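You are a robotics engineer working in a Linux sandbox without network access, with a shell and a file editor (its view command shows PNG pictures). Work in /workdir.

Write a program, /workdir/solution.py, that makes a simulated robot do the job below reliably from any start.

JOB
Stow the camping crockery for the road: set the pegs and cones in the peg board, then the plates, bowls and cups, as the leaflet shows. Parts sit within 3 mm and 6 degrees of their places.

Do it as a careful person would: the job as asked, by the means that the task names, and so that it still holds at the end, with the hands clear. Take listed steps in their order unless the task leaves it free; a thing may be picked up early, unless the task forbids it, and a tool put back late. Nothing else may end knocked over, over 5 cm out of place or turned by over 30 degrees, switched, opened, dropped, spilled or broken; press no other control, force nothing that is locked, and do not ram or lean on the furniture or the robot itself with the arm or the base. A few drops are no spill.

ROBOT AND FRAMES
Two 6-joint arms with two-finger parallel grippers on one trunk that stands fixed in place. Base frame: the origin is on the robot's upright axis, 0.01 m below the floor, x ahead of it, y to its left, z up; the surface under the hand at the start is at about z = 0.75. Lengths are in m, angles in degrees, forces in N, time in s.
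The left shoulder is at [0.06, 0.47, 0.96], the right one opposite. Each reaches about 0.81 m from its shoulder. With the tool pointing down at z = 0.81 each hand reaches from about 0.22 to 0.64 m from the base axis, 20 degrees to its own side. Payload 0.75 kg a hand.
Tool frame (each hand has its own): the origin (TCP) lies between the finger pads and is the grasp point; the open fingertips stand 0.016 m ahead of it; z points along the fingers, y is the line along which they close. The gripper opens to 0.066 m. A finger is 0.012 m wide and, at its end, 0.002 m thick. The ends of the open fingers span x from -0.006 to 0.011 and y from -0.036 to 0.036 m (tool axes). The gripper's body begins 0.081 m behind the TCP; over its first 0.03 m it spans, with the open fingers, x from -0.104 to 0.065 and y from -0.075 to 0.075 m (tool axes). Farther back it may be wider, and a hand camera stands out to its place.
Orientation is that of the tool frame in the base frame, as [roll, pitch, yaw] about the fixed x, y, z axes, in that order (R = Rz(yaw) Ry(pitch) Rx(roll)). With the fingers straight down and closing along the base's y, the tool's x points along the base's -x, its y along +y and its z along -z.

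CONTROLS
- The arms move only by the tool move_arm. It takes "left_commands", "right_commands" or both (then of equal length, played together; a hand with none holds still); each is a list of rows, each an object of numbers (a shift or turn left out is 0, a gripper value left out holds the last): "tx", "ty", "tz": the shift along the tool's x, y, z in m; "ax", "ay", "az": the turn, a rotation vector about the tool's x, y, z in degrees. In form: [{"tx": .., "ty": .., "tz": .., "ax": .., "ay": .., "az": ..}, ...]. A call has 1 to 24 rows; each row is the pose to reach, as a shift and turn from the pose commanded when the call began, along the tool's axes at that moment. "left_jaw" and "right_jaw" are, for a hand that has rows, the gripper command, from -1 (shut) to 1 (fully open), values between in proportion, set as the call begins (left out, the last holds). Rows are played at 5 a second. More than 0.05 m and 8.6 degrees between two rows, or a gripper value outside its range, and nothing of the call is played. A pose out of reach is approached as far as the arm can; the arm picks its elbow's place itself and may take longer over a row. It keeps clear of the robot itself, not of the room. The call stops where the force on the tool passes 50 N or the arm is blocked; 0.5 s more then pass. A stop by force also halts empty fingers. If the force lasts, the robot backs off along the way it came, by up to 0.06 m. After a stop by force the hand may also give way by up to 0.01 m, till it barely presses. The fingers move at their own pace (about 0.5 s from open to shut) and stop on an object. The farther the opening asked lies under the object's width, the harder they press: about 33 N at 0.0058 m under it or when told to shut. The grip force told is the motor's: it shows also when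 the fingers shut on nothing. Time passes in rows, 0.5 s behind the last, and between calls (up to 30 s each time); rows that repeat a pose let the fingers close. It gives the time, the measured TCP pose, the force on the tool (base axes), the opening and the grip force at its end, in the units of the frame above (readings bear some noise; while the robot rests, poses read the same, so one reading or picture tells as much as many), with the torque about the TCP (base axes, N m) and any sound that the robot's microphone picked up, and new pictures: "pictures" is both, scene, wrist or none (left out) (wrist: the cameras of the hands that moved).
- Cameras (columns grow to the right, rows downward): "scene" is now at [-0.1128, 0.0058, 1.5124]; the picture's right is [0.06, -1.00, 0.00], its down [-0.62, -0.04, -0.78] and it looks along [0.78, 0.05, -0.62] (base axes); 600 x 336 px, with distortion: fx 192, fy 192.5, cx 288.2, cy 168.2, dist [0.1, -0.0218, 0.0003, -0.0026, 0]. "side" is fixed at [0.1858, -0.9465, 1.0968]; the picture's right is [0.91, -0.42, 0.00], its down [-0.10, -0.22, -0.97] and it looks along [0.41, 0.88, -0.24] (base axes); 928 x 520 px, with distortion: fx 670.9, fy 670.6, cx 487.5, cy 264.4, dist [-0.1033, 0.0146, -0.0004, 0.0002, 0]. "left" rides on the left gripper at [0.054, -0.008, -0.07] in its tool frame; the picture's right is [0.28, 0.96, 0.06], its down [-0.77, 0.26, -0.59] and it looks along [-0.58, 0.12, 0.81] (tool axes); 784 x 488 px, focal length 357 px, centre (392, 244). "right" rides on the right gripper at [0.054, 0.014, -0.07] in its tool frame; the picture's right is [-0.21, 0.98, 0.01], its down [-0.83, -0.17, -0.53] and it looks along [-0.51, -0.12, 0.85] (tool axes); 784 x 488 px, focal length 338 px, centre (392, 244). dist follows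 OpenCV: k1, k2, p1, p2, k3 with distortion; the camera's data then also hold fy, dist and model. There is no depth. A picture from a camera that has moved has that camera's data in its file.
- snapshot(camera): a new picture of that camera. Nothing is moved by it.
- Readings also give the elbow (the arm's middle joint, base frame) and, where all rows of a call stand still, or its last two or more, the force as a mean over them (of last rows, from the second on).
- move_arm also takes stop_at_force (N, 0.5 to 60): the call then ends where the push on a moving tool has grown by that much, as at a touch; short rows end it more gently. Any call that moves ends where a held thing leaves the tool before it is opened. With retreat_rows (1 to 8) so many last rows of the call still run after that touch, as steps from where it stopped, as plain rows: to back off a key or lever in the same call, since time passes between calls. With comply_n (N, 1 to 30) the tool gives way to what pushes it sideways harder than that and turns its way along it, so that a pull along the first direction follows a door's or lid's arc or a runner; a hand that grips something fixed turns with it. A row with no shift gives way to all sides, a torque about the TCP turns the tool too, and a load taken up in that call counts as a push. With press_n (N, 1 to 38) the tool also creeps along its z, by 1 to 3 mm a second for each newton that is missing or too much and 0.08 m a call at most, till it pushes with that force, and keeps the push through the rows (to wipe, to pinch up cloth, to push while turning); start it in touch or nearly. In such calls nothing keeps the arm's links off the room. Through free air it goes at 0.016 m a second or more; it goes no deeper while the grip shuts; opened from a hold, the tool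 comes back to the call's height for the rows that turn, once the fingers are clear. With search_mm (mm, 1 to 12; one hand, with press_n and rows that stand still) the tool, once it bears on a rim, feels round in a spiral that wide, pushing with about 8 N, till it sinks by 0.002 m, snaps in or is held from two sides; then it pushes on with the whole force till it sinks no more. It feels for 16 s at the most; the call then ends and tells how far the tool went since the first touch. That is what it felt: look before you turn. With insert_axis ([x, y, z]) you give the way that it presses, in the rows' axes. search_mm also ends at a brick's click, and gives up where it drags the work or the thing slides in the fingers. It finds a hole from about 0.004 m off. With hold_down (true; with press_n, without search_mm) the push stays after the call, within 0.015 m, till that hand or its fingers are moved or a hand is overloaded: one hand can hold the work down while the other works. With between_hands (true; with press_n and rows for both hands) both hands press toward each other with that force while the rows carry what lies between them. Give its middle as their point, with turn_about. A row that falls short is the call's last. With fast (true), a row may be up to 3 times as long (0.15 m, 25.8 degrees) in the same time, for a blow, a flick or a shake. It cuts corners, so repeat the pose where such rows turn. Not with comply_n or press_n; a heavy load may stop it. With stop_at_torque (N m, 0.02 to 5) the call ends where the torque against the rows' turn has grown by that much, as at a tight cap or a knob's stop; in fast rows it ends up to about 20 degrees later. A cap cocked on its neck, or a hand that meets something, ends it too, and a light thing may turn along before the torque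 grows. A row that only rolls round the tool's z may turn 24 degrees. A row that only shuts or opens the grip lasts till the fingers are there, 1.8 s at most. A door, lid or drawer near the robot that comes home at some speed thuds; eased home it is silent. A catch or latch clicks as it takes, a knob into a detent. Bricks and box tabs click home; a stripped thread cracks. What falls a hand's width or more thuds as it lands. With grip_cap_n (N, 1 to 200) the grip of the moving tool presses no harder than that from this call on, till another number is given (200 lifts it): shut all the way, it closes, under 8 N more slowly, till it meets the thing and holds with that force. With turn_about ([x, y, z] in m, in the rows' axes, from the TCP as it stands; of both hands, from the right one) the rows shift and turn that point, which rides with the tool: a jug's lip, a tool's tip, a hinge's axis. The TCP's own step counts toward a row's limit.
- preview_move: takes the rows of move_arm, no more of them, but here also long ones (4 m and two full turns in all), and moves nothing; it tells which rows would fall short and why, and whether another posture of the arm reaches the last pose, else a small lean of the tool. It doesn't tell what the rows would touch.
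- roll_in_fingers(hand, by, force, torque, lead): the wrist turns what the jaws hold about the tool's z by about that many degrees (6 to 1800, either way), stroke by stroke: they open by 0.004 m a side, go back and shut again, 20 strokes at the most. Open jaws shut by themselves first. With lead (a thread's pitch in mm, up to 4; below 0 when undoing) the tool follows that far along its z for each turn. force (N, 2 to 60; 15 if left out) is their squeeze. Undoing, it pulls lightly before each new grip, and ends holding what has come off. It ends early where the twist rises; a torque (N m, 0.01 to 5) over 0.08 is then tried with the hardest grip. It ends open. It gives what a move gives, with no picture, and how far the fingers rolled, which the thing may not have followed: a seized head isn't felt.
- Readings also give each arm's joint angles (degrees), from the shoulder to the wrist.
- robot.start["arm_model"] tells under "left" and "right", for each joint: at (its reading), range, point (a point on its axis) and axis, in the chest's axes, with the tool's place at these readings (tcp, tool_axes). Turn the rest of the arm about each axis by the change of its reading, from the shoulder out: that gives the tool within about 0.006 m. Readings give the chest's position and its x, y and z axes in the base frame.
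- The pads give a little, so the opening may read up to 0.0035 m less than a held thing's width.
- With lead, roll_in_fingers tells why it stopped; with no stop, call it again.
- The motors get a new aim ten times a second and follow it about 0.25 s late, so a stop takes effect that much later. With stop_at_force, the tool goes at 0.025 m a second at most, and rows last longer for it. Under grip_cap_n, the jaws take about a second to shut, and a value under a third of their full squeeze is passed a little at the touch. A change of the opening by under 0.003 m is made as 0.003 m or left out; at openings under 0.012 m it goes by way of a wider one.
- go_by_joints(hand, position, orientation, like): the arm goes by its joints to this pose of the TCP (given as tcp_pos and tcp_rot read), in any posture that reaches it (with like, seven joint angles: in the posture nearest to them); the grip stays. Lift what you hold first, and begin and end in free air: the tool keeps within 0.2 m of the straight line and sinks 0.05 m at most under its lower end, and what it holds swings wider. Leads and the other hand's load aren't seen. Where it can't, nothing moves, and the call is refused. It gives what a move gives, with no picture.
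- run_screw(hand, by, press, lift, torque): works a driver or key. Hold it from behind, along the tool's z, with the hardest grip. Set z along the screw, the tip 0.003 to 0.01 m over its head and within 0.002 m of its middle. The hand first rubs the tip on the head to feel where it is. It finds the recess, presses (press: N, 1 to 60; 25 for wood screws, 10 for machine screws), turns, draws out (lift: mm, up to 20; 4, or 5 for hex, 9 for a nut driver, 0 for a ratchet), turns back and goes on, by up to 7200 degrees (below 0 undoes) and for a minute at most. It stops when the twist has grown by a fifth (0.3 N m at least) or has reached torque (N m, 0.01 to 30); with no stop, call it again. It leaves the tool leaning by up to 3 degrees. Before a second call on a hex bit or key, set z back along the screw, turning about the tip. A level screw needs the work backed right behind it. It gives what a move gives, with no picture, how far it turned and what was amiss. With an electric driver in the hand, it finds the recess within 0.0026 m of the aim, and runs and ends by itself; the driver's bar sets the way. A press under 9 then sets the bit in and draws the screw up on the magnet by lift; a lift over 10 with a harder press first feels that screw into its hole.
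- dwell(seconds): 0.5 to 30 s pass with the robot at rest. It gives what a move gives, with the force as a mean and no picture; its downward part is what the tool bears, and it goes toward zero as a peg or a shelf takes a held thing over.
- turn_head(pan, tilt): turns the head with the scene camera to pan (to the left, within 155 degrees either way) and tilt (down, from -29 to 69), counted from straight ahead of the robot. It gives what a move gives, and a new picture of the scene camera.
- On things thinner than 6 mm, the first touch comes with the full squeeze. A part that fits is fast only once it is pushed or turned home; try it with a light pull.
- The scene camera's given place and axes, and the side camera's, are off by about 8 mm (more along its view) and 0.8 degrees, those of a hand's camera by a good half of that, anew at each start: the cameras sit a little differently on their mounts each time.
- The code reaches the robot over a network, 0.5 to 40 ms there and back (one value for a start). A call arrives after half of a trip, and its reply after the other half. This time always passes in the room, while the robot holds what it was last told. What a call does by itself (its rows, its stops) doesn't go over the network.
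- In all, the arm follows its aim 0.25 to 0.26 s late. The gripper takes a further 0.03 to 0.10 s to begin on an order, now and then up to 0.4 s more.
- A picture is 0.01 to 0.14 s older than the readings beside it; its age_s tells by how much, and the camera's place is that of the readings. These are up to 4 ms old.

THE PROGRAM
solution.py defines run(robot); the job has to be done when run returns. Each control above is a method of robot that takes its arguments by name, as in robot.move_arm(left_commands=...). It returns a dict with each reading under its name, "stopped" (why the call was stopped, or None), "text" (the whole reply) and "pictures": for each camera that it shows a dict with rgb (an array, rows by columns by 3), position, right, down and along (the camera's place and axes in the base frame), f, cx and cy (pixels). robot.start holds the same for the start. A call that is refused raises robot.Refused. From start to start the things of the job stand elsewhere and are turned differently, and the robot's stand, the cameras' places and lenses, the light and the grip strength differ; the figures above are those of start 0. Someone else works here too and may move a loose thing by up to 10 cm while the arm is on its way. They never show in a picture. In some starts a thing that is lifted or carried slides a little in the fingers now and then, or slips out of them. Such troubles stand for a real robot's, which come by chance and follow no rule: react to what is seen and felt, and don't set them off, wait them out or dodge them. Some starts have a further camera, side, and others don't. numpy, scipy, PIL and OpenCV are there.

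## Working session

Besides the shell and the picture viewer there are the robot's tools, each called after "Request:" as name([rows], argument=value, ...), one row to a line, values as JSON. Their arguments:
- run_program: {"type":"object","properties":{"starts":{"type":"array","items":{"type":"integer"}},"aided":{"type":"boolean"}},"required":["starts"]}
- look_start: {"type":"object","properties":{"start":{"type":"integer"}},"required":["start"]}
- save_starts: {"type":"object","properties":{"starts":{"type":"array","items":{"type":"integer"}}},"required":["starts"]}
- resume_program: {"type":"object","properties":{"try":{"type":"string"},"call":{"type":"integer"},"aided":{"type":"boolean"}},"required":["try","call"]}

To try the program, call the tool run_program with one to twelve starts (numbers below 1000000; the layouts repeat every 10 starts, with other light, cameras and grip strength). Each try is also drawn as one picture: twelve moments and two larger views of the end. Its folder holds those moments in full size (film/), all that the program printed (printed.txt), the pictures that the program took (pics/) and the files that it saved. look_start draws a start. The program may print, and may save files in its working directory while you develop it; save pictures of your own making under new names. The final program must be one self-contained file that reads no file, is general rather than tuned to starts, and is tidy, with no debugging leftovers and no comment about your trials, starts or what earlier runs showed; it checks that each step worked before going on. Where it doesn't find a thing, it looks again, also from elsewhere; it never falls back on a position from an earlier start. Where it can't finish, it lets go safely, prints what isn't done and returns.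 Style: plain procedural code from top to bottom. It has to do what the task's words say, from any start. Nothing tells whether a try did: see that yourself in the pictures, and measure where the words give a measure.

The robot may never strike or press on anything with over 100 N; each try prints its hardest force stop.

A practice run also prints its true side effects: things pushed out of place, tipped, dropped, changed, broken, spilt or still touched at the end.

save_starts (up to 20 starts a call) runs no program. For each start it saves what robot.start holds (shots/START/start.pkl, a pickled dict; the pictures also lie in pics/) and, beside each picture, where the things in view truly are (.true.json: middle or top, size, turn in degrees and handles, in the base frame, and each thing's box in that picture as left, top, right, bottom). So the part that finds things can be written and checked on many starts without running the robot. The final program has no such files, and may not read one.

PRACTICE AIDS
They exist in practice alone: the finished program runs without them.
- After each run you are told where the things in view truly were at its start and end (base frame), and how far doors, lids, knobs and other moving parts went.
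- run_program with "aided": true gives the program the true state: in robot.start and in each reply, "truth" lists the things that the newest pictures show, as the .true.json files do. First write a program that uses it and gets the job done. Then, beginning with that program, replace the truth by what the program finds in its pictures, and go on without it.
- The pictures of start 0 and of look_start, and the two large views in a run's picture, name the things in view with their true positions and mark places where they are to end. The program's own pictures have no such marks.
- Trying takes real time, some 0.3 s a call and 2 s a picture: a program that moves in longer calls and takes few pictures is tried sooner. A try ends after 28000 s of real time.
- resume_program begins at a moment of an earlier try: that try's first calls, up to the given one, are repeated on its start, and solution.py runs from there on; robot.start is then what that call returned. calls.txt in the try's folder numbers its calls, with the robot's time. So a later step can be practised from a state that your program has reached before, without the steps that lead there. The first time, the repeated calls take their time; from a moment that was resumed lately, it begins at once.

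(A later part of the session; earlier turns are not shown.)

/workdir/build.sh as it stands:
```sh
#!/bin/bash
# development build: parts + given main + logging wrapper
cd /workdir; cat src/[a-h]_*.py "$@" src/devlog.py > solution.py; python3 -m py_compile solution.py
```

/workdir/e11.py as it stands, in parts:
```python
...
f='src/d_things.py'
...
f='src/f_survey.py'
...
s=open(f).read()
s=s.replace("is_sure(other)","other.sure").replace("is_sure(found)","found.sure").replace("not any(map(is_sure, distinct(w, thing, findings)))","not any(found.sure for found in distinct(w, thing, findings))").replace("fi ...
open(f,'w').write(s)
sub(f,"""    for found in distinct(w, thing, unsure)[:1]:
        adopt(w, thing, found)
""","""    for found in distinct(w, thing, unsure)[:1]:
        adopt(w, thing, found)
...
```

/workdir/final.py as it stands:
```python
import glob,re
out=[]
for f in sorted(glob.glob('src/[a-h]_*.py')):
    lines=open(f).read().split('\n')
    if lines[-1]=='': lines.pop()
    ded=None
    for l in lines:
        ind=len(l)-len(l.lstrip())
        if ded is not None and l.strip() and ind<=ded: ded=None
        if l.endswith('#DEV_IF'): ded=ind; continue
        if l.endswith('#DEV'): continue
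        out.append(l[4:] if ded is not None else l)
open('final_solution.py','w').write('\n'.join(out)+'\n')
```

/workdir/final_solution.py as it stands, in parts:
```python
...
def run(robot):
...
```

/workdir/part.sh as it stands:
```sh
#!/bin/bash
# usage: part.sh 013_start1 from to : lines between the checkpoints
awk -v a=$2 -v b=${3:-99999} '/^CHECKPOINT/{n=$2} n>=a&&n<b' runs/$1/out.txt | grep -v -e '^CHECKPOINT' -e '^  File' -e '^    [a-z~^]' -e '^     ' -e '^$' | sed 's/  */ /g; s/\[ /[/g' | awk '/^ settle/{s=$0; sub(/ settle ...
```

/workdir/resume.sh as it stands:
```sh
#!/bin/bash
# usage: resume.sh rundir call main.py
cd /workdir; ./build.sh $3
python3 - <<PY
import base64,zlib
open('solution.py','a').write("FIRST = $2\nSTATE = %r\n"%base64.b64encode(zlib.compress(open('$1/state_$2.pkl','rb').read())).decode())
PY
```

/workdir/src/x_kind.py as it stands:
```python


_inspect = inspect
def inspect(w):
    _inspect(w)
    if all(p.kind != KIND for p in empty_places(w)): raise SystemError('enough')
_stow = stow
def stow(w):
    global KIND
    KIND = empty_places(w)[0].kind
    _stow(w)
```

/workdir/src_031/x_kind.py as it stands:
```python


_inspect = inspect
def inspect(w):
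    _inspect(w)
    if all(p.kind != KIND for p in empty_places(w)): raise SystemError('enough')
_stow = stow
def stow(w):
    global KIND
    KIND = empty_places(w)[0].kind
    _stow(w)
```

```bash
cd /workdir && ./part.sh 034_start31 0 | grep -v check | head -30; ./resume.sh runs/033_start17 92 src/x_kind.py
```

```text
CARRY 409 grey (5, 0) right direct cost 1.1 from [566.2 -66.4 778.4] tilt 40 cpu 0.8
 before grip 412 [0.3 -0.2 -0.1 0. -0. 0. ] 0.96 0.60s[-1. -1.6 -0.2]s[0.3 -0.2 -0.1]
 shut 415 [44.6] 33.3 [-0.1 -0.2 -1.5 -0.1 0.2 0.3]
 held 421 [-0.3 -2.1 -0.2 0.6 0.3 -0.2] 0.88 0.56 4+6[-0. -0. -0.8] 0+4[-0.1 -0.2 0.1] [44.6]
 at [1.3 -2.4 30.3] lean 0.7 [-inf]s[1.4 -2.6 12.4]s[-0. -0.9 -1. ]s[-0.4 -0. -0.4] d[11.6] [-0.4 -0.1] [11.9] d[5.3] [-0.1 -0.2] [4.5] d[-2.1] [0.1 0.1] [0.1]
 held 428 [-0.5 -0. -0. -0.1 0. 0. ] 0.90 0.57 4+6[0.1 -0.2 -0.8] 3+3[0.4 0. 0.2] [44.6]
 at [0.1 0.5 0.3] lean 0.1 [-inf]
 put 433 0.99 0.79 4+6[0. -0.1 -0.8] 8+0[0.6 0.1 0.1]
 REST grey [-0.2 -0.2 0.1] lean 0.1 board [2.8 -0.7 -0.2]
 board 440 48 31.997536616518076 [0.1 -0. 0. 0. 0. 0. ]
 board 448 33 21.999463464781225 [-0. -0. 0. 0. 0. 0.]
Traceback (most recent call last):
SystemError: enough
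```

Request:
resume_program(try="033_start17", call=92)

```text
start 17: the program ran to its end; ended at 522 s after 228 calls; force stops 0; side effects: none; picture: runs/035_start17/film.png
truly, at the start (base frame, m): 
truly, at the end (base frame, m): 

real time 255 cpu 23
```

```bash
cd /workdir && grep -E "CARRY|REST|TROUBLE|again|closer|Error" runs/035_start17/out.txt | cut -c1-140; python3 final.py; cp final_solution.py solution.py
```

```text
  closer 99 [567.2 367.7 747.8] [-0.59 -0.81  0.  ] 1 0.086
  again 105 white [ 71.1 131.8  -8.7] [-0.59 -0.81 -0.  ]
CARRY 105 white (2, 1) left direct cost 0.0 from [405.1 195.5 756.6] tilt 24 cpu 1.1
  REST white [ 0.3 -0.2  0. ] lean 0.1 board [ 0.7 -1.  -0.1]
CARRY 127 white (0, 1) left direct cost 0.0 from [450.9 195.4 756.6] tilt 12 cpu 0.8
  REST white [ 0.3 -0.2  0.1] lean 0.1 board [ 2.1 -2.  -0.2]
CARRY 151 white (4, 3) left relay cost 0.0 from [496.7 195.5 756.6] tilt 18 cpu 1.4
  REST white [ 0.4 -0.3  0.1] lean 0.0 board [ 1.8 -1.9 -0.3]
CARRY 174 white (4, 3) right direct cost 0.1 from [439.2   7.3 756.6] tilt 24 cpu 0.6
  REST white [0.3 0.3 0.1] lean 0.2 board [ 2.4 -1.4 -0.2]
CARRY 201 white (3, 2) left direct cost 2.3 from [542.5 241.2 756.6] tilt 42 cpu 1.0
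  REST white [ 0.4 -0.3 -0.1] lean 0.2 board [ 2.6 -1.8 -0.1]
CARRY 225 white (5, 2) left relay cost 0.0 from [542.6 195.4 756.7] tilt 18 cpu 0.8
  REST white [ 0.3 -0.2  0.1] lean 0.0 board [ 2.1 -1.5 -0.2]
CARRY 249 white (5, 2) right direct cost 0.0 from [439.3   7.7 756.7] tilt 18 cpu 0.1
  REST white [ 0.4  0.2 -0. ] lean 0.1 board [ 3.3 -0.8 -0. ]
CARRY 272 white (4, 1) left direct cost 3.7 from [566.9 367.7 747.8] tilt 18 cpu 1.1
  REST white [ 0.2 -0.6  0.3] lean 0.1 board [ 3.6 -2.  -0. ]
    if all(p.kind != KIND for p in empty_places(w)): raise SystemError('enough')
SystemError: enough
```

Request:
run_program(starts=[60,61,62,63,64,65])

```text
start 60: the program ran to its end; ended at 1039 s after 712 calls; force stops 0; side effects: none; picture: runs/036_start60/film.png
truly, at the start (base frame, m): peg board middle [0.483, -0.034, 0.761], turned -90.0 degrees; crockery peg middle [0.4, 0.235, 0.798], turned -90.0 degrees; crockery peg middle [0.4, 0.189, 0.798], turned -90.0 degrees; crockery peg middle [0.446, 0.235, 0.798], turned -90.0 degrees; crockery peg middle [0.445, 0.189, 0.798], turned -90.0 degrees; crockery peg middle [0.492, 0.235, 0.798], turned -90.0 degrees; crockery peg middle [0.491, 0.189, 0.798], turned -90.0 degrees; crockery peg middle [0.537, 0.234, 0.798], turned -90.0 degrees; crockery peg middle [0.537, 0.188, 0.798], turned -90.0 degrees; cup cone middle [0.381, -0.266, 0.782], turned -94.0 degrees; camping cup middle [0.61, -0.37, 0.787], turned -87.0 degrees; cup cone middle [0.458, -0.271, 0.782], turned -94.0 degrees; camping cup middle [0.512, -0.363, 0.787], turned -95.0 degrees; cup cone middle [0.534, -0.277, 0.782], turned -94.0 degrees; camping cup middle [0.415, -0.4, 0.787], turned -59.0 degrees;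 camping plate middle [0.502, 0.372, 0.764], turned -92.0 degrees
truly, at the end (base frame, m): peg board middle [0.489, -0.035, 0.761], turned -90.0 degrees; crockery peg middle [0.576, -0.007, 0.798], turned -99.0 degrees; crockery peg middle [0.576, -0.119, 0.798], turned -117.0 degrees; crockery peg middle [0.576, 0.106, 0.798], turned -94.0 degrees; crockery peg middle [0.52, -0.063, 0.798], turned -92.0 degrees; crockery peg middle [0.464, -0.007, 0.798], turned -111.0 degrees; crockery peg middle [0.52, -0.175, 0.798], turned -132.0 degrees; crockery peg middle [0.464, 0.105, 0.798], turned -106.0 degrees; crockery peg middle [0.464, -0.119, 0.798], turned -115.0 degrees; cup cone middle [0.408, 0.05, 0.782], turned -69.0 degrees; camping cup middle [0.409, 0.048, 0.806], turned -40.0 degrees; cup cone middle [0.408, -0.062, 0.782], turned -73.0 degrees; camping cup middle [0.409, -0.062, 0.806], turned -58.0 degrees; cup cone middle [0.407, -0.175, 0.782], turned -98.0 degrees; camping cup middle [0.408, -0.174, 0.806], turned -30.0 degrees; camping plate middle [0.521, 0.049, 0.789], turned 179.0 degrees
Everything is stowed.

start 61: the program ran to its end; ended at 1006 s after 696 calls; force stops 0; side effects: none; picture: runs/036_start61/film.png
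truly, at the start (base frame, m): 
truly, at the end (base frame, m): peg board middle [0.504, -0.057, 0.757], turned -97.0 degrees; crockery peg middle [0.597, -0.039, 0.794], turned -108.0 degrees; crockery peg middle [0.61, 0.076, 0.794], turned -95.0 degrees; crockery peg middle [0.482, -0.025, 0.794], turned -116.0 degrees; crockery peg middle [0.583, -0.153, 0.794], turned -134.0 degrees; crockery peg middle [0.533, -0.09, 0.794], turned -111.0 degrees; crockery peg middle [0.519, -0.204, 0.794], turned -138.0 degrees; crockery peg middle [0.495, 0.09, 0.794], turned -111.0 degrees; crockery peg middle [0.468, -0.14, 0.794], turned -122.0 degrees; cup cone middle [0.418, -0.075, 0.778], turned -79.0 degrees; camping cup middle [0.432, 0.04, 0.803], turned -43.0 degrees; cup cone middle [0.404, -0.19, 0.778], turned -81.0 degrees; camping cup middle [0.418, -0.075, 0.803], turned -51.0 degrees; cup cone middle [0.431, 0.04, 0.778], turned -62.0 degrees; camping cup middle [0.405, -0.192, 0.803], turned -60.0 degrees; camping plate middle [0.546, 0.025, 0.779], turned -165.0 degrees
Stowing the orange bowl at column 5, row 3: it is not where it was.
Everything is stowed.

start 62: the program ran to its end; ended at 943 s after 607 calls; force stops 0; side effects: none; picture: runs/036_start62/film.png
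truly, at the start (base frame, m): 
truly, at the end (base frame, m): peg board middle [0.511, -0.046, 0.75], turned -94.0 degrees; crockery peg middle [0.611, 0.089, 0.786], turned -93.0 degrees; crockery peg middle [0.601, -0.025, 0.786], turned -126.0 degrees; crockery peg middle [0.489, -0.016, 0.786], turned -110.0 degrees; crockery peg middle [0.593, -0.138, 0.786], turned -129.0 degrees; crockery peg middle [0.497, 0.098, 0.786], turned -106.0 degrees; crockery peg middle [0.541, -0.077, 0.786], turned -118.0 degrees; crockery peg middle [0.531, -0.191, 0.786], turned -140.0 degrees; crockery peg middle [0.479, -0.129, 0.786], turned -120.0 degrees; cup cone middle [0.436, 0.046, 0.771], turned -75.0 degrees; camping cup middle [0.436, 0.046, 0.795], turned -53.0 degrees; cup cone middle [0.427, -0.068, 0.771], turned -76.0 degrees; camping cup middle [0.427, -0.067, 0.795], turned -40.0 degrees; cup cone middle [0.419, -0.181, 0.771], turned -86.0 degrees; camping cup middle [0.419, -0.181, 0.795], turned -75.0 degrees; camping plate middle [0.55, 0.036, 0.779], turned -172.0 degrees
Everything is stowed.

start 63: the program ran to its end; ended at 1026 s after 716 calls; force stops 0; side effects: none; picture: runs/036_start63/film.png
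truly, at the start (base frame, m): peg board middle [0.551, 0.033, 0.759], turned -89.0 degrees; crockery peg middle [0.384, 0.283, 0.792], turned -84.0 degrees; crockery peg middle [0.388, 0.241, 0.792], turned -84.0 degrees; crockery peg middle [0.425, 0.287, 0.792], turned -84.0 degrees; crockery peg middle [0.43, 0.246, 0.792], turned -84.0 degrees; crockery peg middle [0.467, 0.292, 0.792], turned -84.0 degrees; crockery peg middle [0.471, 0.25, 0.792], turned -84.0 degrees; crockery peg middle [0.508, 0.296, 0.792], turned -84.0 degrees; crockery peg middle [0.513, 0.255, 0.792], turned -84.0 degrees; cup cone middle [0.461, -0.214, 0.778], turned -84.0 degrees; camping cup middle [0.636, -0.331, 0.782], turned -85.0 degrees; cup cone middle [0.53, -0.207, 0.778], turned -84.0 degrees; camping cup middle [0.333, -0.197, 0.782], turned -113.0 degrees; cup cone middle [0.6, -0.2, 0.778], turned -84.0 degrees; camping cup middle [0.545, -0.317, 0.782], turned -99.0 degrees; camping plate middle [0.397, 0.41, 0.761], turned -102.0 degrees
truly, at the end (base frame, m): peg board middle [0.555, 0.037, 0.759], turned -89.0 degrees; crockery peg middle [0.634, 0.064, 0.792], turned -89.0 degrees; crockery peg middle [0.632, 0.166, 0.792], turned -77.0 degrees; crockery peg middle [0.532, 0.063, 0.792], turned -97.0 degrees; crockery peg middle [0.636, -0.038, 0.792], turned -114.0 degrees; crockery peg middle [0.53, 0.165, 0.792], turned -92.0 degrees; crockery peg middle [0.586, -0.09, 0.792], turned -115.0 degrees; crockery peg middle [0.584, 0.012, 0.792], turned -95.0 degrees; crockery peg middle [0.534, -0.04, 0.792], turned -106.0 degrees; cup cone middle [0.48, 0.113, 0.778], turned -62.0 degrees; camping cup middle [0.479, 0.113, 0.8], turned -114.0 degrees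; cup cone middle [0.483, -0.092, 0.778], turned -71.0 degrees; camping cup middle [0.482, 0.009, 0.8], turned -109.0 degrees; cup cone middle [0.482, 0.011, 0.778], turned -68.0 degrees; camping cup middle [0.484, -0.092, 0.8], turned -75.0 degrees; camping plate middle [0.582, 0.114, 0.779], turned -14.0 degrees
Everything is stowed.

start 64: the program ran to its end; ended at 1075 s after 730 calls; force stops 0; side effects: none; picture: runs/036_start64/film.png
truly, at the start (base frame, m): peg board middle [0.534, -0.023, 0.76], turned -100.0 degrees; crockery peg middle [0.364, 0.248, 0.793], turned -89.0 degrees; crockery peg middle [0.365, 0.206, 0.793], turned -89.0 degrees; crockery peg middle [0.406, 0.249, 0.793], turned -89.0 degrees; crockery peg middle [0.407, 0.207, 0.793], turned -89.0 degrees; crockery peg middle [0.449, 0.25, 0.793], turned -89.0 degrees; crockery peg middle [0.45, 0.207, 0.793], turned -89.0 degrees; crockery peg middle [0.491, 0.25, 0.793], turned -89.0 degrees; crockery peg middle [0.492, 0.208, 0.793], turned -89.0 degrees; cup cone middle [0.433, -0.253, 0.779], turned -89.0 degrees; camping cup middle [0.507, -0.361, 0.783], turned -99.0 degrees; cup cone middle [0.504, -0.252, 0.779], turned -89.0 degrees; camping cup middle [0.35, -0.289, 0.783], turned -124.0 degrees; cup cone middle [0.575, -0.251, 0.779], turned -89.0 degrees; camping cup middle [0.602, -0.342, 0.783], turned -94.0 degrees; camping plate middle [0.376, 0.357, 0.762], turned -98.0 degrees
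truly, at the end (base frame, m): peg board middle [0.537, -0.023, 0.76], turned -99.0 degrees; crockery peg middle [0.637, 0.091, 0.793], turned -86.0 degrees; crockery peg middle [0.621, -0.011, 0.793], turned -114.0 degrees; crockery peg middle [0.518, 0.006, 0.793], turned -101.0 degrees; crockery peg middle [0.561, -0.053, 0.793], turned -112.0 degrees; crockery peg middle [0.535, 0.109, 0.793], turned -96.0 degrees; crockery peg middle [0.604, -0.113, 0.793], turned -119.0 degrees; crockery peg middle [0.501, -0.096, 0.793], turned -112.0 degrees; crockery peg middle [0.544, -0.156, 0.793], turned -123.0 degrees; cup cone middle [0.442, -0.139, 0.779], turned -79.0 degrees; camping cup middle [0.476, 0.066, 0.801], turned -60.0 degrees; cup cone middle [0.476, 0.066, 0.779], turned -69.0 degrees; camping cup middle [0.459, -0.036, 0.801], turned -108.0 degrees; cup cone middle [0.459, -0.036, 0.779], turned -71.0 degrees; camping cup middle [0.443, -0.138, 0.801], turned -65.0 degrees; camping plate middle [0.578, 0.049, 0.78], turned 32.0 degrees
Stowing the orange bowl at column 5, row 3: it is not where it was.
Everything is stowed.

start 65: the program ran to its end; ended at 1062 s after 742 calls; force stops 0; side effects: none; picture: runs/036_start65/film.png
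truly, at the start (base frame, m): peg board middle [0.516, 0.014, 0.759], turned -87.0 degrees; crockery peg middle [0.394, 0.275, 0.797], turned -87.0 degrees; crockery peg middle [0.396, 0.228, 0.797], turned -87.0 degrees; crockery peg middle [0.441, 0.277, 0.797], turned -87.0 degrees; crockery peg middle [0.444, 0.23, 0.797], turned -87.0 degrees; crockery peg middle [0.488, 0.28, 0.797], turned -87.0 degrees; crockery peg middle [0.491, 0.233, 0.797], turned -87.0 degrees; crockery peg middle [0.535, 0.283, 0.797], turned -87.0 degrees; crockery peg middle [0.538, 0.235, 0.797], turned -87.0 degrees; cup cone middle [0.388, -0.228, 0.781], turned -86.0 degrees; camping cup middle [0.626, -0.277, 0.785], turned -87.0 degrees; cup cone middle [0.466, -0.223, 0.781], turned -86.0 degrees; camping cup middle [0.532, -0.333, 0.785], turned -79.0 degrees; cup cone middle [0.545, -0.217, 0.781], turned -86.0 degrees; camping cup middle [0.42, -0.357, 0.785], turned -62.0 degrees; camping plate middle [0.401, 0.396, 0.762], turned -91.0 degrees
truly, at the end (base frame, m): peg board middle [0.518, 0.015, 0.759], turned -87.0 degrees; crockery peg middle [0.606, 0.048, 0.797], turned -95.0 degrees; crockery peg middle [0.497, -0.073, 0.797], turned -103.0 degrees; crockery peg middle [0.6, 0.164, 0.797], turned -88.0 degrees; crockery peg middle [0.612, -0.067, 0.797], turned -121.0 degrees; crockery peg middle [0.491, 0.042, 0.797], turned -107.0 degrees; crockery peg middle [0.485, 0.158, 0.797], turned -94.0 degrees; crockery peg middle [0.551, -0.012, 0.797], turned -89.0 degrees; crockery peg middle [0.558, -0.127, 0.797], turned -129.0 degrees; cup cone middle [0.43, 0.097, 0.781], turned -65.0 degrees; camping cup middle [0.432, 0.097, 0.805], turned -42.0 degrees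; cup cone middle [0.436, -0.018, 0.781], turned -68.0 degrees; camping cup middle [0.437, -0.018, 0.805], turned -45.0 degrees; cup cone middle [0.442, -0.133, 0.781], turned -72.0 degrees; camping cup middle [0.443, -0.133, 0.805], turned -37.0 degrees; camping plate middle [0.545, 0.103, 0.782], turned 1.0 degrees
Everything is stowed.
```

Request:
run_program(starts=[66,67,68,69,70,71])

```text
start 66: the program ran to its end; ended at 1055 s after 752 calls; force stops 0; side effects: none; picture: runs/037_start66/film.png
truly, at the start (base frame, m): peg board middle [0.553, -0.026, 0.751], turned -88.0 degrees; crockery peg middle [0.389, 0.254, 0.785], turned -102.0 degrees; crockery peg middle [0.38, 0.212, 0.785], turned -102.0 degrees; crockery peg middle [0.431, 0.245, 0.785], turned -102.0 degrees; crockery peg middle [0.422, 0.203, 0.785], turned -102.0 degrees; crockery peg middle [0.472, 0.235, 0.785], turned -102.0 degrees; crockery peg middle [0.463, 0.194, 0.785], turned -102.0 degrees; crockery peg middle [0.514, 0.226, 0.785], turned -102.0 degrees; crockery peg middle [0.505, 0.184, 0.785], turned -102.0 degrees; cup cone middle [0.402, -0.271, 0.77], turned -81.0 degrees; camping cup middle [0.61, -0.409, 0.774], turned -123.0 degrees; cup cone middle [0.472, -0.261, 0.77], turned -81.0 degrees; camping cup middle [0.35, -0.355, 0.774], turned -86.0 degrees; cup cone middle [0.542, -0.25, 0.77], turned -81.0 degrees; camping cup middle [0.505, -0.377, 0.774], turned -101.0 degrees; camping plate middle [0.542, 0.368, 0.753], turned -102.0 degrees
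truly, at the end (base frame, m): peg board middle [0.558, -0.025, 0.751], turned -88.0 degrees; crockery peg middle [0.638, 0.004, 0.785], turned -108.0 degrees; crockery peg middle [0.635, 0.108, 0.785], turned -95.0 degrees; crockery peg middle [0.534, 0.0, 0.785], turned -117.0 degrees; crockery peg middle [0.53, 0.105, 0.785], turned -101.0 degrees; crockery peg middle [0.642, -0.1, 0.785], turned -131.0 degrees; crockery peg middle [0.592, -0.153, 0.785], turned -134.0 degrees; crockery peg middle [0.587, -0.05, 0.785], turned -127.0 degrees; crockery peg middle [0.538, -0.103, 0.785], turned -129.0 degrees; cup cone middle [0.484, -0.053, 0.77], turned -68.0 degrees; camping cup middle [0.481, 0.052, 0.792], turned -79.0 degrees; cup cone middle [0.48, 0.051, 0.77], turned -57.0 degrees; camping cup middle [0.484, -0.053, 0.792], turned -63.0 degrees; cup cone middle [0.487, -0.157, 0.77], turned -69.0 degrees; camping cup middle [0.488, -0.156, 0.792], turned -77.0 degrees; camping plate middle [0.585, 0.053, 0.777], turned -164.0 degrees
Everything is stowed.

start 67: the program ran to its end; ended at 1043 s after 725 calls; force stops 0; side effects: none; picture: runs/037_start67/film.png
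truly, at the start (base frame, m): 
truly, at the end (base frame, m): peg board middle [0.518, -0.028, 0.748], turned -95.0 degrees; crockery peg middle [0.608, -0.008, 0.784], turned -100.0 degrees; crockery peg middle [0.598, -0.119, 0.784], turned -117.0 degrees; crockery peg middle [0.618, 0.104, 0.784], turned -91.0 degrees; crockery peg middle [0.547, -0.059, 0.784], turned -94.0 degrees; crockery peg middle [0.496, 0.002, 0.784], turned -108.0 degrees; crockery peg middle [0.537, -0.169, 0.784], turned -146.0 degrees; crockery peg middle [0.506, 0.114, 0.784], turned -101.0 degrees; crockery peg middle [0.487, -0.109, 0.784], turned -113.0 degrees; cup cone middle [0.426, -0.16, 0.769], turned -86.0 degrees; camping cup middle [0.446, 0.063, 0.793], turned -56.0 degrees; cup cone middle [0.445, 0.063, 0.769], turned -67.0 degrees; camping cup middle [0.437, -0.048, 0.793], turned -76.0 degrees; cup cone middle [0.436, -0.048, 0.769], turned -72.0 degrees; camping cup middle [0.427, -0.159, 0.793], turned -61.0 degrees; camping plate middle [0.554, 0.053, 0.776], turned -95.0 degrees
Everything is stowed.

start 68: the program ran to its end; ended at 1076 s after 725 calls; force stops 0; side effects: none; picture: runs/037_start68/film.png
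truly, at the start (base frame, m): peg board middle [0.468, -0.038, 0.757], turned -91.0 degrees; crockery peg middle [0.388, 0.231, 0.791], turned -97.0 degrees; crockery peg middle [0.382, 0.187, 0.791], turned -97.0 degrees; crockery peg middle [0.431, 0.225, 0.791], turned -97.0 degrees; crockery peg middle [0.426, 0.182, 0.791], turned -97.0 degrees; crockery peg middle [0.474, 0.219, 0.791], turned -97.0 degrees; crockery peg middle [0.469, 0.176, 0.791], turned -97.0 degrees; crockery peg middle [0.518, 0.214, 0.791], turned -97.0 degrees; crockery peg middle [0.512, 0.171, 0.791], turned -97.0 degrees; cup cone middle [0.403, -0.268, 0.776], turned -99.0 degrees; camping cup middle [0.472, -0.393, 0.78], turned -75.0 degrees; cup cone middle [0.475, -0.279, 0.776], turned -99.0 degrees; camping cup middle [0.574, -0.405, 0.78], turned -108.0 degrees; cup cone middle [0.547, -0.29, 0.776], turned -99.0 degrees; camping cup middle [0.31, -0.305, 0.78], turned -103.0 degrees; camping plate middle [0.453, 0.351, 0.759], turned -110.0 degrees
truly, at the end (base frame, m): peg board middle [0.474, -0.036, 0.757], turned -91.0 degrees; crockery peg middle [0.558, -0.011, 0.791], turned -105.0 degrees; crockery peg middle [0.451, -0.01, 0.791], turned -107.0 degrees; crockery peg middle [0.559, 0.096, 0.791], turned -100.0 degrees; crockery peg middle [0.452, 0.097, 0.791], turned -102.0 degrees; crockery peg middle [0.556, -0.117, 0.791], turned -137.0 degrees; crockery peg middle [0.504, -0.064, 0.791], turned -97.0 degrees; crockery peg middle [0.503, -0.17, 0.791], turned -136.0 degrees; crockery peg middle [0.45, -0.116, 0.791], turned -121.0 degrees; cup cone middle [0.396, -0.169, 0.776], turned -86.0 degrees; camping cup middle [0.399, 0.045, 0.799], turned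 -29.0 degrees; cup cone middle [0.397, -0.062, 0.776], turned -73.0 degrees; camping cup middle [0.397, -0.062, 0.799], turned -65.0 degrees; cup cone middle [0.398, 0.044, 0.776], turned -72.0 degrees; camping cup middle [0.396, -0.169, 0.799], turned -95.0 degrees; camping plate middle [0.505, 0.044, 0.784], turned -59.0 degrees
Stowing the orange bowl at column 5, row 3: it is not where it was.
Everything is stowed.

start 69: the program ran to its end; ended at 1053 s after 713 calls; force stops 0; side effects: none; picture: runs/037_start69/film.png
truly, at the start (base frame, m): 
truly, at the end (base frame, m): peg board middle [0.528, -0.075, 0.751], turned -98.0 degrees; crockery peg middle [0.628, 0.043, 0.785], turned -96.0 degrees; crockery peg middle [0.613, -0.062, 0.785], turned -113.0 degrees; crockery peg middle [0.509, -0.046, 0.785], turned -110.0 degrees; crockery peg middle [0.598, -0.165, 0.785], turned -120.0 degrees; crockery peg middle [0.524, 0.058, 0.785], turned -104.0 degrees; crockery peg middle [0.539, -0.21, 0.785], turned -131.0 degrees; crockery peg middle [0.554, -0.105, 0.785], turned -130.0 degrees; crockery peg middle [0.494, -0.15, 0.785], turned -124.0 degrees; cup cone middle [0.465, 0.014, 0.771], turned -86.0 degrees; camping cup middle [0.465, 0.013, 0.793], turned -40.0 degrees; cup cone middle [0.435, -0.194, 0.771], turned -123.0 degrees; camping cup middle [0.45, -0.09, 0.793], turned -89.0 degrees; cup cone middle [0.45, -0.09, 0.771], turned -84.0 degrees; camping cup middle [0.434, -0.193, 0.793], turned -86.0 degrees; camping plate middle [0.569, -0.001, 0.779], turned 125.0 degrees
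Everything is stowed.

start 70: the program ran to its end; ended at 1021 s after 661 calls; force stops 0; side effects: none; picture: runs/037_start70/film.png
truly, at the start (base frame, m): peg board middle [0.483, -0.034, 0.761], turned -90.0 degrees; crockery peg middle [0.4, 0.235, 0.798], turned -90.0 degrees; crockery peg middle [0.4, 0.189, 0.798], turned -90.0 degrees; crockery peg middle [0.446, 0.235, 0.798], turned -90.0 degrees; crockery peg middle [0.445, 0.189, 0.798], turned -90.0 degrees; crockery peg middle [0.492, 0.235, 0.798], turned -90.0 degrees; crockery peg middle [0.491, 0.189, 0.798], turned -90.0 degrees; crockery peg middle [0.537, 0.234, 0.798], turned -90.0 degrees; crockery peg middle [0.537, 0.188, 0.798], turned -90.0 degrees; cup cone middle [0.381, -0.266, 0.782], turned -94.0 degrees; camping cup middle [0.61, -0.37, 0.787], turned -87.0 degrees; cup cone middle [0.458, -0.271, 0.782], turned -94.0 degrees; camping cup middle [0.512, -0.363, 0.787], turned -95.0 degrees; cup cone middle [0.534, -0.277, 0.782], turned -94.0 degrees; camping cup middle [0.415, -0.4, 0.787], turned -59.0 degrees; camping plate middle [0.502, 0.372, 0.764], turned -92.0 degrees
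truly, at the end (base frame, m): peg board middle [0.485, -0.033, 0.761], turned -90.0 degrees; crockery peg middle [0.572, -0.006, 0.798], turned -99.0 degrees; crockery peg middle [0.572, 0.107, 0.798], turned -87.0 degrees; crockery peg middle [0.46, -0.006, 0.798], turned -108.0 degrees; crockery peg middle [0.516, -0.061, 0.798], turned -90.0 degrees; crockery peg middle [0.46, 0.106, 0.798], turned -102.0 degrees; crockery peg middle [0.46, -0.118, 0.798], turned -114.0 degrees; crockery peg middle [0.572, -0.117, 0.798], turned -136.0 degrees; crockery peg middle [0.516, -0.174, 0.798], turned -135.0 degrees; cup cone middle [0.404, -0.062, 0.782], turned -76.0 degrees; camping cup middle [0.403, 0.051, 0.806], turned -40.0 degrees; cup cone middle [0.404, 0.051, 0.782], turned -65.0 degrees; camping cup middle [0.403, -0.062, 0.806], turned -52.0 degrees; cup cone middle [0.404, -0.174, 0.782], turned -97.0 degrees; camping cup middle [0.405, -0.173, 0.806], turned -30.0 degrees; camping plate middle [0.516, 0.05, 0.789], turned 175.0 degrees
Stowing the red cup at column 4, row 1: it is not where it was.
Everything is stowed.

start 71: the program ran to its end; ended at 2854 s after 1507 calls; force stops 0; side effects: none; picture: runs/037_start71/film.png
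truly, at the start (base frame, m): 
truly, at the end (base frame, m): 
Stowing the orange bowl at column 5, row 3: it is not where it was.
Setting down the orange bowl: it cannot be made out in the fingers.
Setting down the orange bowl: it cannot be made out in the fingers.
Setting down the orange bowl: it lies askew in the fingers.
Stowing the orange bowl at column 5, row 3: it did not stay where it was put.
Stowing the orange bowl at column 5, row 3: it did not stay where it was put.
Stowing the orange bowl at column 5, row 3: it is not where it was.
Stowing the white peg at column 3, row 4: it is not where it was.
Stowing the white peg at column 3, row 4: it is not where it was.
Stowing the white peg at column 3, row 4: it is not where it was.
Stowing the white peg at column 3, row 4: it is not where it was.
Stowing the white peg at column 3, row 4: it is not where it was.
Stowing the white peg at column 3, row 4: it is not where it was.
Stowing the white peg at column 3, row 4: it is not where it was.
Stopped: the white peg at column 3, row 4 could not be stowed.
Not stowed: the white peg at column 3, row 4; the white peg at column 1, row 4; the white peg at column 3, row 2; the white peg at column 1, row 2; the white peg at column 5, row 4; the white peg at column 4, row 3; the white peg at column 6, row 3; the white peg at column 5, row 2; the grey cone at column 2, row 1; the grey cone at column 4, row 1; the grey cone at column 6, row 1; the teal plate at column 2, row 3; the teal plate at column 2, row 3; the orange bowl at column 5, row 3; the orange bowl at column 5, row 3; the yellow cup at column 2, row 1; the red cup at column 4, row 1; the blue cup at column 6, row 1.
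```

```bash
cd /workdir && cat mont.py; ls runs/036_start60/pics | tail -14; ls runs/036_start60/film | tail -4
```

```text
import sys, cv2, numpy as np, os
# usage: mont.py out cols scale rot files...
out, cols, sc, rot = sys.argv[1], int(sys.argv[2]), float(sys.argv[3]), int(sys.argv[4])
ims=[]
for f in sys.argv[5:]:
    im=cv2.imread(f)
    if rot: im=im[::-1,::-1].copy()
    im=cv2.resize(im,(int(784*sc),int(488*sc)),interpolation=cv2.INTER_CUBIC if sc>1 else cv2.INTER_AREA)
    cv2.putText(im,os.path.basename(f)[:-4],(5,18),0,0.55,(0,255,255),2)
    ims.append(im)
while len(ims)%cols: ims.append(ims[0]*0)
cv2.imwrite(out,np.vstack([np.hstack(ims[i:i+cols]) for i in range(0,len(ims),cols)]))
747_right.json
747_right.png
750_left.json
750_left.png
752_left.json
752_left.png
754_left.json
754_left.png
757_right.json
757_right.png
759_right.json
759_right.png
762_right.json
762_right.png
08_608s.png
09_836s.png
10_928s.png
11_1039s.png
```

View /workdir/runs/037_start71/film.png

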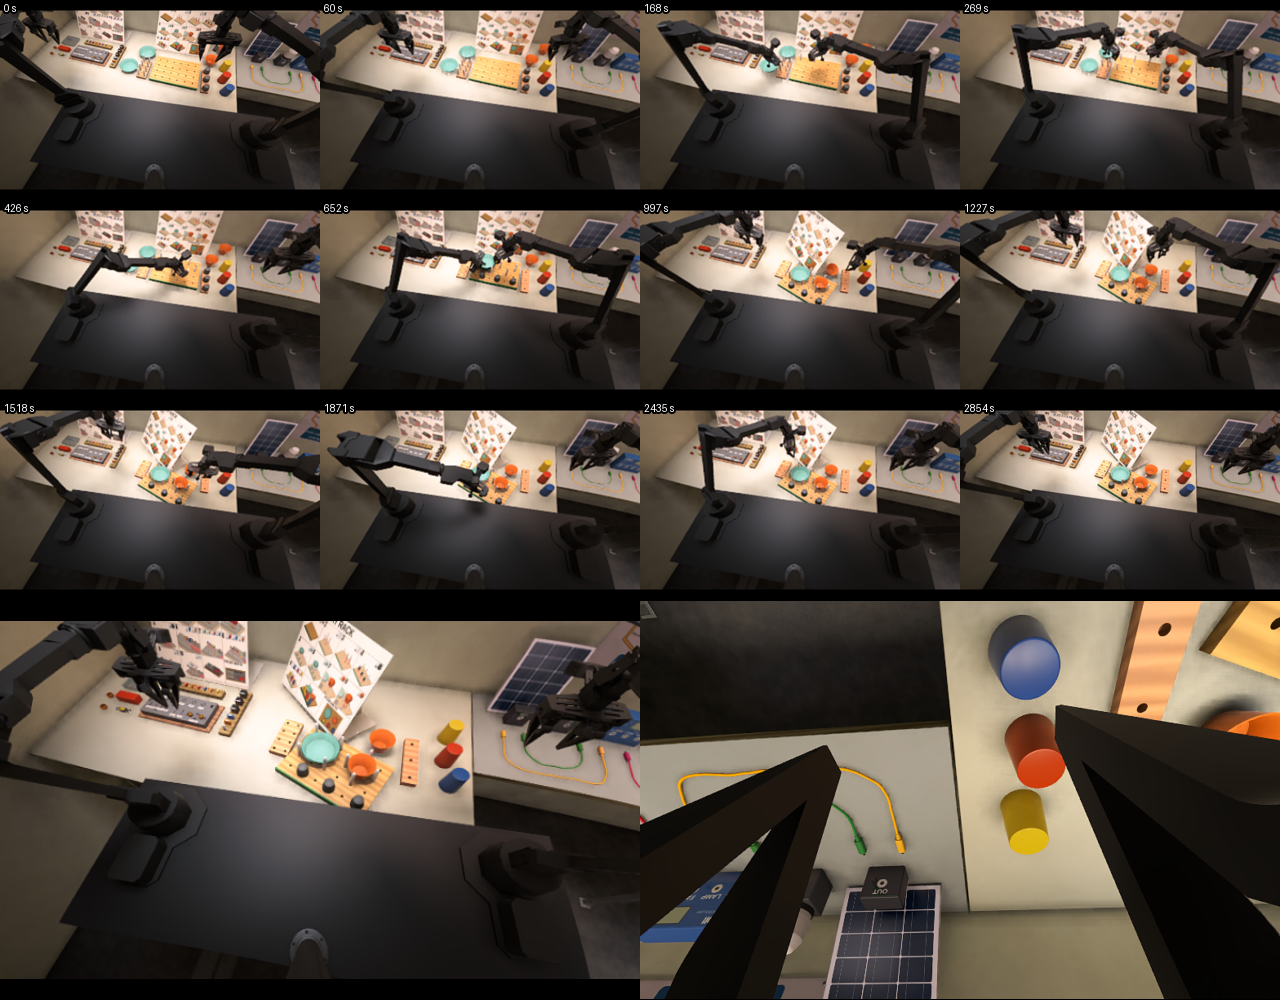

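```bash
cd /workdir && cp final_solution.py final_037.py; cp -r src src_037; head -c 700 runs/037_start71/calls.txt; echo; sed -n 545,550p runs/037_start71/calls.txt | cut -c1-200; ls runs/037_start71/pics | wc -l; ls runs/037_start71
```

```text
1 3.6 s move_arm
2 8.9 s move_arm
3 8.9 s snapshot
4 11.6 s move_arm
5 11.6 s snapshot
6 14.3 s move_arm
7 14.3 s snapshot
8 17.1 s move_arm
9 17.1 s snapshot
10 21.6 s move_arm
11 21.6 s snapshot
12 25.9 s move_arm
13 25.9 s snapshot
14 29.5 s move_arm
15 29.5 s snapshot
16 33.2 s move_arm
17 33.2 s snapshot
18 37.7 s move_arm
19 41.2 s move_arm
20 41.2 s snapshot
21 44.7 s move_arm
22 44.7 s snapshot
23 47.8 s move_arm
24 47.8 s snapshot
25 50.5 s move_arm
26 50.6 s snapshot
27 55.2 s move_arm
28 55.2 s snapshot
29 59.8 s move_arm
30 59.8 s snapshot
31 63.4 s move_arm
32 63.4 s snapshot
33 67.2 s move_arm
34 67.3 s snapshot
35 71.3 s move_arm
36 99.9 s move_arm
37 103.9 s move_arm
38 103.9
545 837.0 s snapshot
546 839.0 s move_arm
547 841.3 s move_arm
548 846.7 s move_arm
549 851.1 s move_arm
550 851.1 s snapshot
1244
calls.txt
film
film.png
pics
printed.txt
solution.py
```

```bash
cd /workdir && cat runs/037_start71/pics/$(ls runs/037_start71/pics | grep json | sed -n 200p) | head -c 500; echo; python3 - <<'E'
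import glob,re,subprocess
C=[l.split() for l in open('runs/037_start71/calls.txt')]
snaps=[(int(c[0]),float(c[1])) for c in C if c[-1]=='snapshot']
P=sorted(glob.glob('runs/037_start71/pics/*.png'),key=lambda f:int(f.split('/')[-1].split('_')[0]))
P=[p for p in P if int(p.split('/')[-1].split('_')[0])>0]
print(len(snaps),len(P))
sel=[(s,p) for s,p in zip(snaps,P) if 745<s[1]<1000]
print([(s[0],int(s[1]),p.split('/')[-1][:-4]) for s,p in sel])
subprocess.run(['python3','mont.py','v/a.png','6','0.33','1']+[p for s,p in sel[:54]])
E
```

```text
{"position": [0.4894, -0.1126, 0.9683], "right": [0.3907, 0.9192, 0.0486], "down": [0.4269, -0.2278, 0.8752], "along": [0.8155, -0.3212, -0.4814], "f": 363.4, "cx": 392.0, "cy": 244.0, "age_s": 0.038}
618 618
[(490, 750, '534_left'), (491, 750, '535_right'), (494, 756, '538_right'), (499, 767, '544_right'), (501, 770, '546_right'), (503, 772, '548_right'), (505, 777, '550_right'), (507, 779, '552_right'), (509, 781, '554_right'), (512, 787, '557_right'), (518, 798, '563_left'), (519, 798, '564_right'), (526, 807, '572_left'), (527, 807, '573_right'), (532, 819, '578_left'), (533, 819, '579_right'), (534, 820, '580_left'), (535, 820, '581_right'), (538, 826, '584_left'), (539, 826, '585_right'), (542, 835, '588_left'), (543, 835, '589_left'), (545, 837, '591_left'), (550, 851, '597_left'), (551, 851, '598_right'), (552, 851, '599_left'), (553, 852, '600_right'), (556, 858, '603_left'), (557, 858, '604_right'), (560, 867, '607_left'), (561, 867, '608_left'), (563, 869, '610_left'), (566, 873, '613_left'), (567, 873, '614_left'), (569, 874, '616_left'), (578, 894, '625_left'), (579, 894, '626_right'), (581, 896, '629_right'), (583, 898, '631_right'), (585, 900, '633_right'), (587, 904, '635_right'), (589, 906, '637_right'), (591, 908,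 '639_right'), (594, 914, '642_right'), (601, 930, '649_left'), (602, 930, '650_right'), (604, 932, '652_left'), (605, 932, '653_right'), (607, 936, '655_left'), (608, 936, '656_right'), (613, 943, '661_left'), (614, 943, '662_right'), (617, 946, '666_left'), (618, 946, '667_right'), (623, 951, '672_left'), (624, 951, '673_right'), (628, 955, '677_left'), (629, 955, '678_right'), (632, 958, '681_left'), (633, 958, '682_right'), (639, 969, '688_left'), (640, 969, '689_right'), (643, 976, '692_right'), (645, 979, '694_right'), (647, 982, '696_right'), (649, 991, '698_right'), (651, 994, '700_right'), (653, 996, '703_right')]
```

View /workdir/v/a.png

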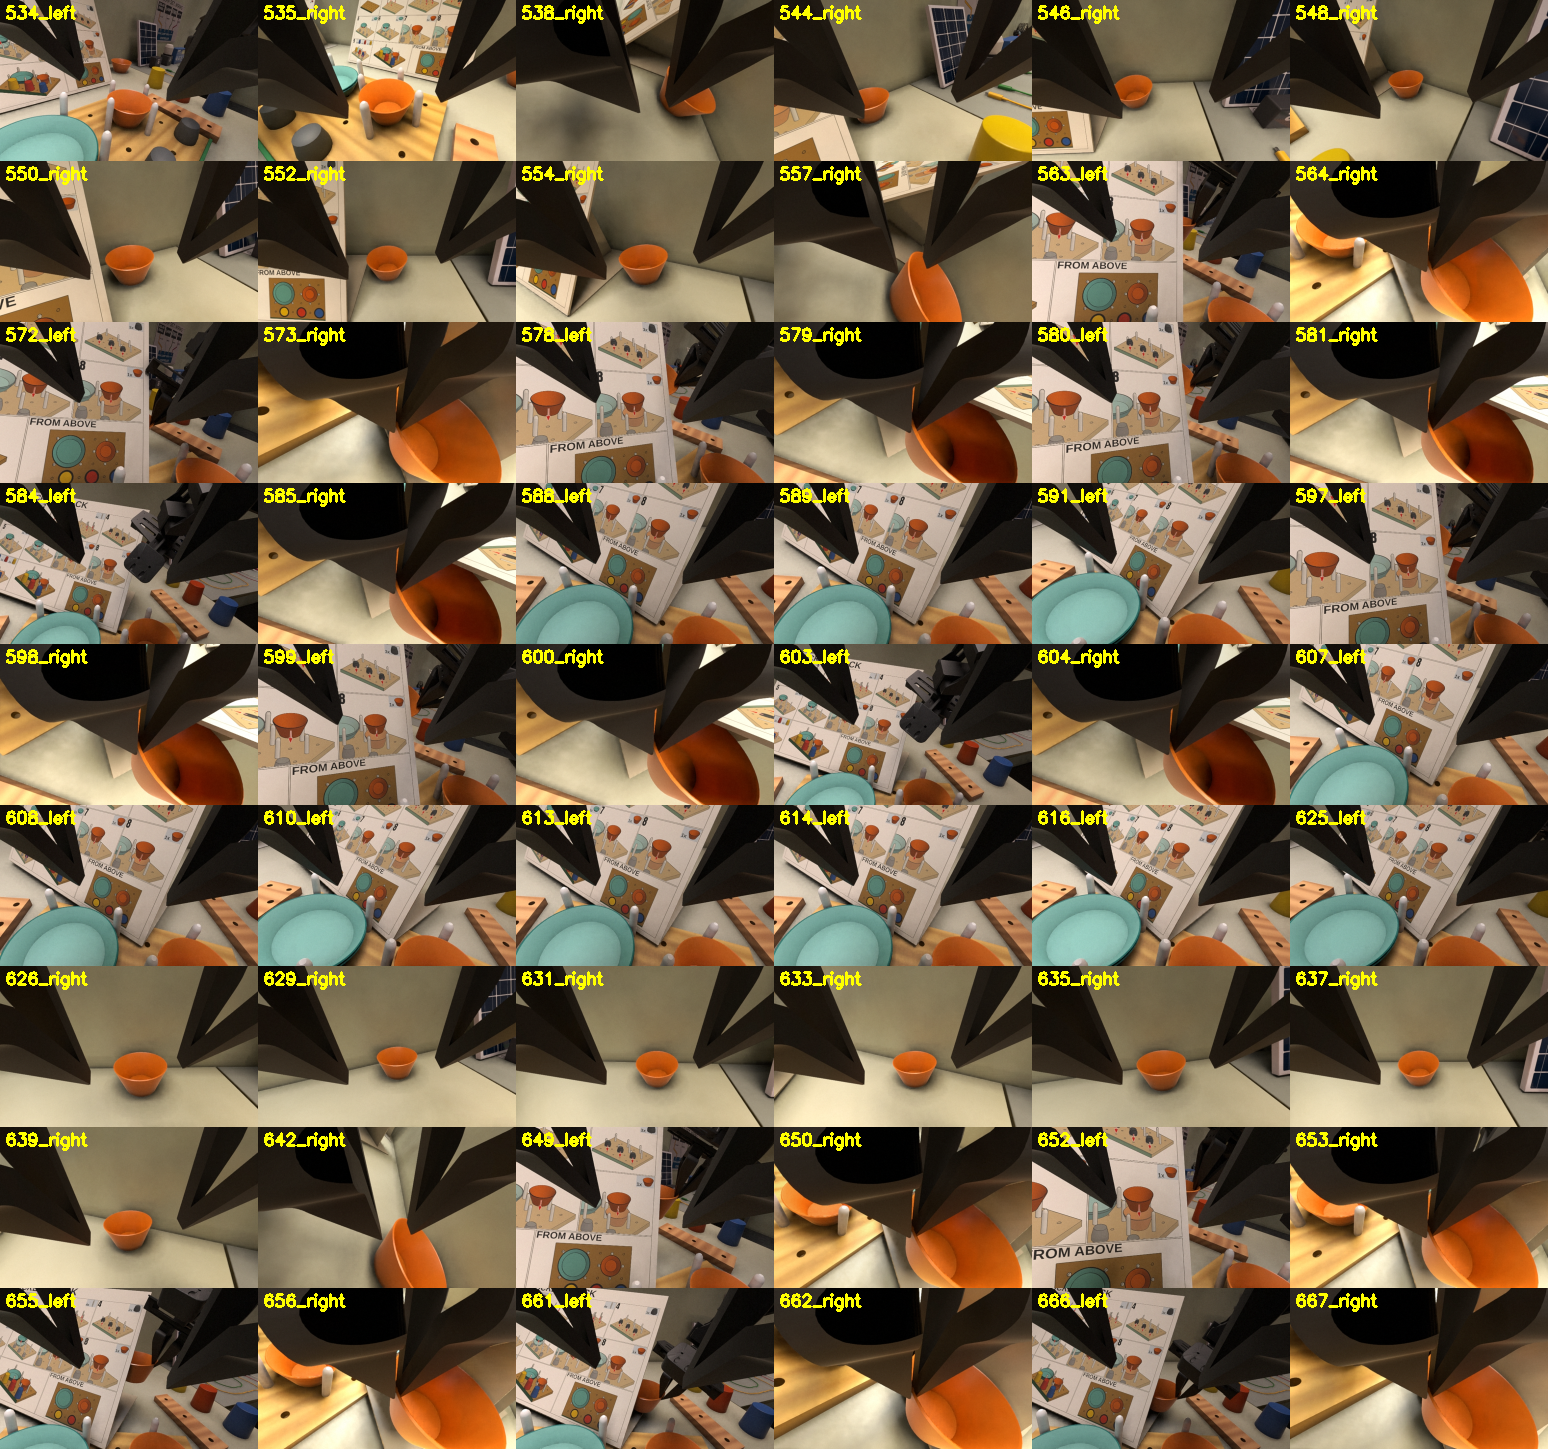

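```bash
cd /workdir && python3 - <<'E'
import glob,cv2,numpy as np
ims=[]
for d in sorted(glob.glob('runs/03[167]_start*')):
    F=sorted(glob.glob(d+'/film/[01]*.png')); a,b=cv2.imread(F[1],0),cv2.imread(F[-1],0)
    h,w=a.shape; im=np.dstack([a,a,b])[:int(h*.55),int(w*.2):int(w*.9)]
    im=cv2.resize(im,(400,178),interpolation=cv2.INTER_AREA); cv2.putText(im,d[5:],(5,170),0,.5,(0,255,255),1); ims.append(im)
print(len(ims),a.shape)
cv2.imwrite('v/a.png',np.vstack([np.hstack(ims[i:i+4]) for i in range(0,20,4)]))
E
grep -n "def plans_in_view" -A14 src/f_survey.py; grep -n "def read_leaflet" -A14 src/f_survey.py
```

```text
20 (400, 640)
27:def plans_in_view(view):
28-    soft = cv2.GaussianBlur(view.rgb, (0, 0), 0.8)[:, :, 1:].mean(2)
29-    drawn = soft < 0.72 * cv2.dilate(cv2.erode(soft, np.ones((3, 3))), np.ones((41, 41)))
30-    plans = []
31-    for contour in cv2.findContours(cv2.morphologyEx(drawn.astype(np.uint8), cv2.MORPH_OPEN, np.ones((3, 3))), cv2.RETR_LIST, cv2.CHAIN_APPROX_SIMPLE)[0]:
32-        hull = cv2.convexHull(contour)
33-        corners = cv2.approxPolyDP(hull, 0.025 * cv2.arcLength(hull, True), True)[:, 0]
34-        if len(corners) == 4 and 1200 < cv2.contourArea(hull) < 60000:
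35-            rays = np.c_[(corners - view.centre) / view.f, np.ones(4)] @ view.pose[:3, :3].T
36-            spread = rays[:, 1:] / rays[:, :1] - np.mean(rays[:, 1:] / rays[:, :1], axis=0)
37-            plans.append(plan_in_panel(view, corners[np.argsort(np.arctan2(spread[:, 1], spread[:, 0]) % (2 * np.pi))]))
38-    return plans
39-
40-
41-# Camera stations for the survey: x and outward y from the board's middle, z, azimuth inward, tilt, roll.
63:def read_leaflet(w, views):
64-    """Which hole each colour belongs at; the leaflet stands behind the board."""
65-    for y in (0.2, -0.2, 0.05, -0.05, 0.35, -0.35, 0):
66-        plans = [plan for view in views for sureness, plan in plans_in_view(view) if sureness > 0.7]
67-        if plans:
68-            return max(plans, key=plans.count)
69-        arm = w.arms[y < 0]
70-        views = [snapshot(w, arm) for far in (0.3, 0.42) if look_at(w, arm, transform(w.board, np.array([0.24, y, 0.04])), far, 44)]
71-    raise Trouble('the leaflet could not be read')
72-
73-
74-def find_parts(w, views):
75-    """Find the parts on either side in that arm's views; keep those that are sure, or stand in a holder next to one that is."""
76-    sides = {arm.side: [view for view in views if view.arm is arm] for arm in w.arms}
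77-    for colour in KIT:
```

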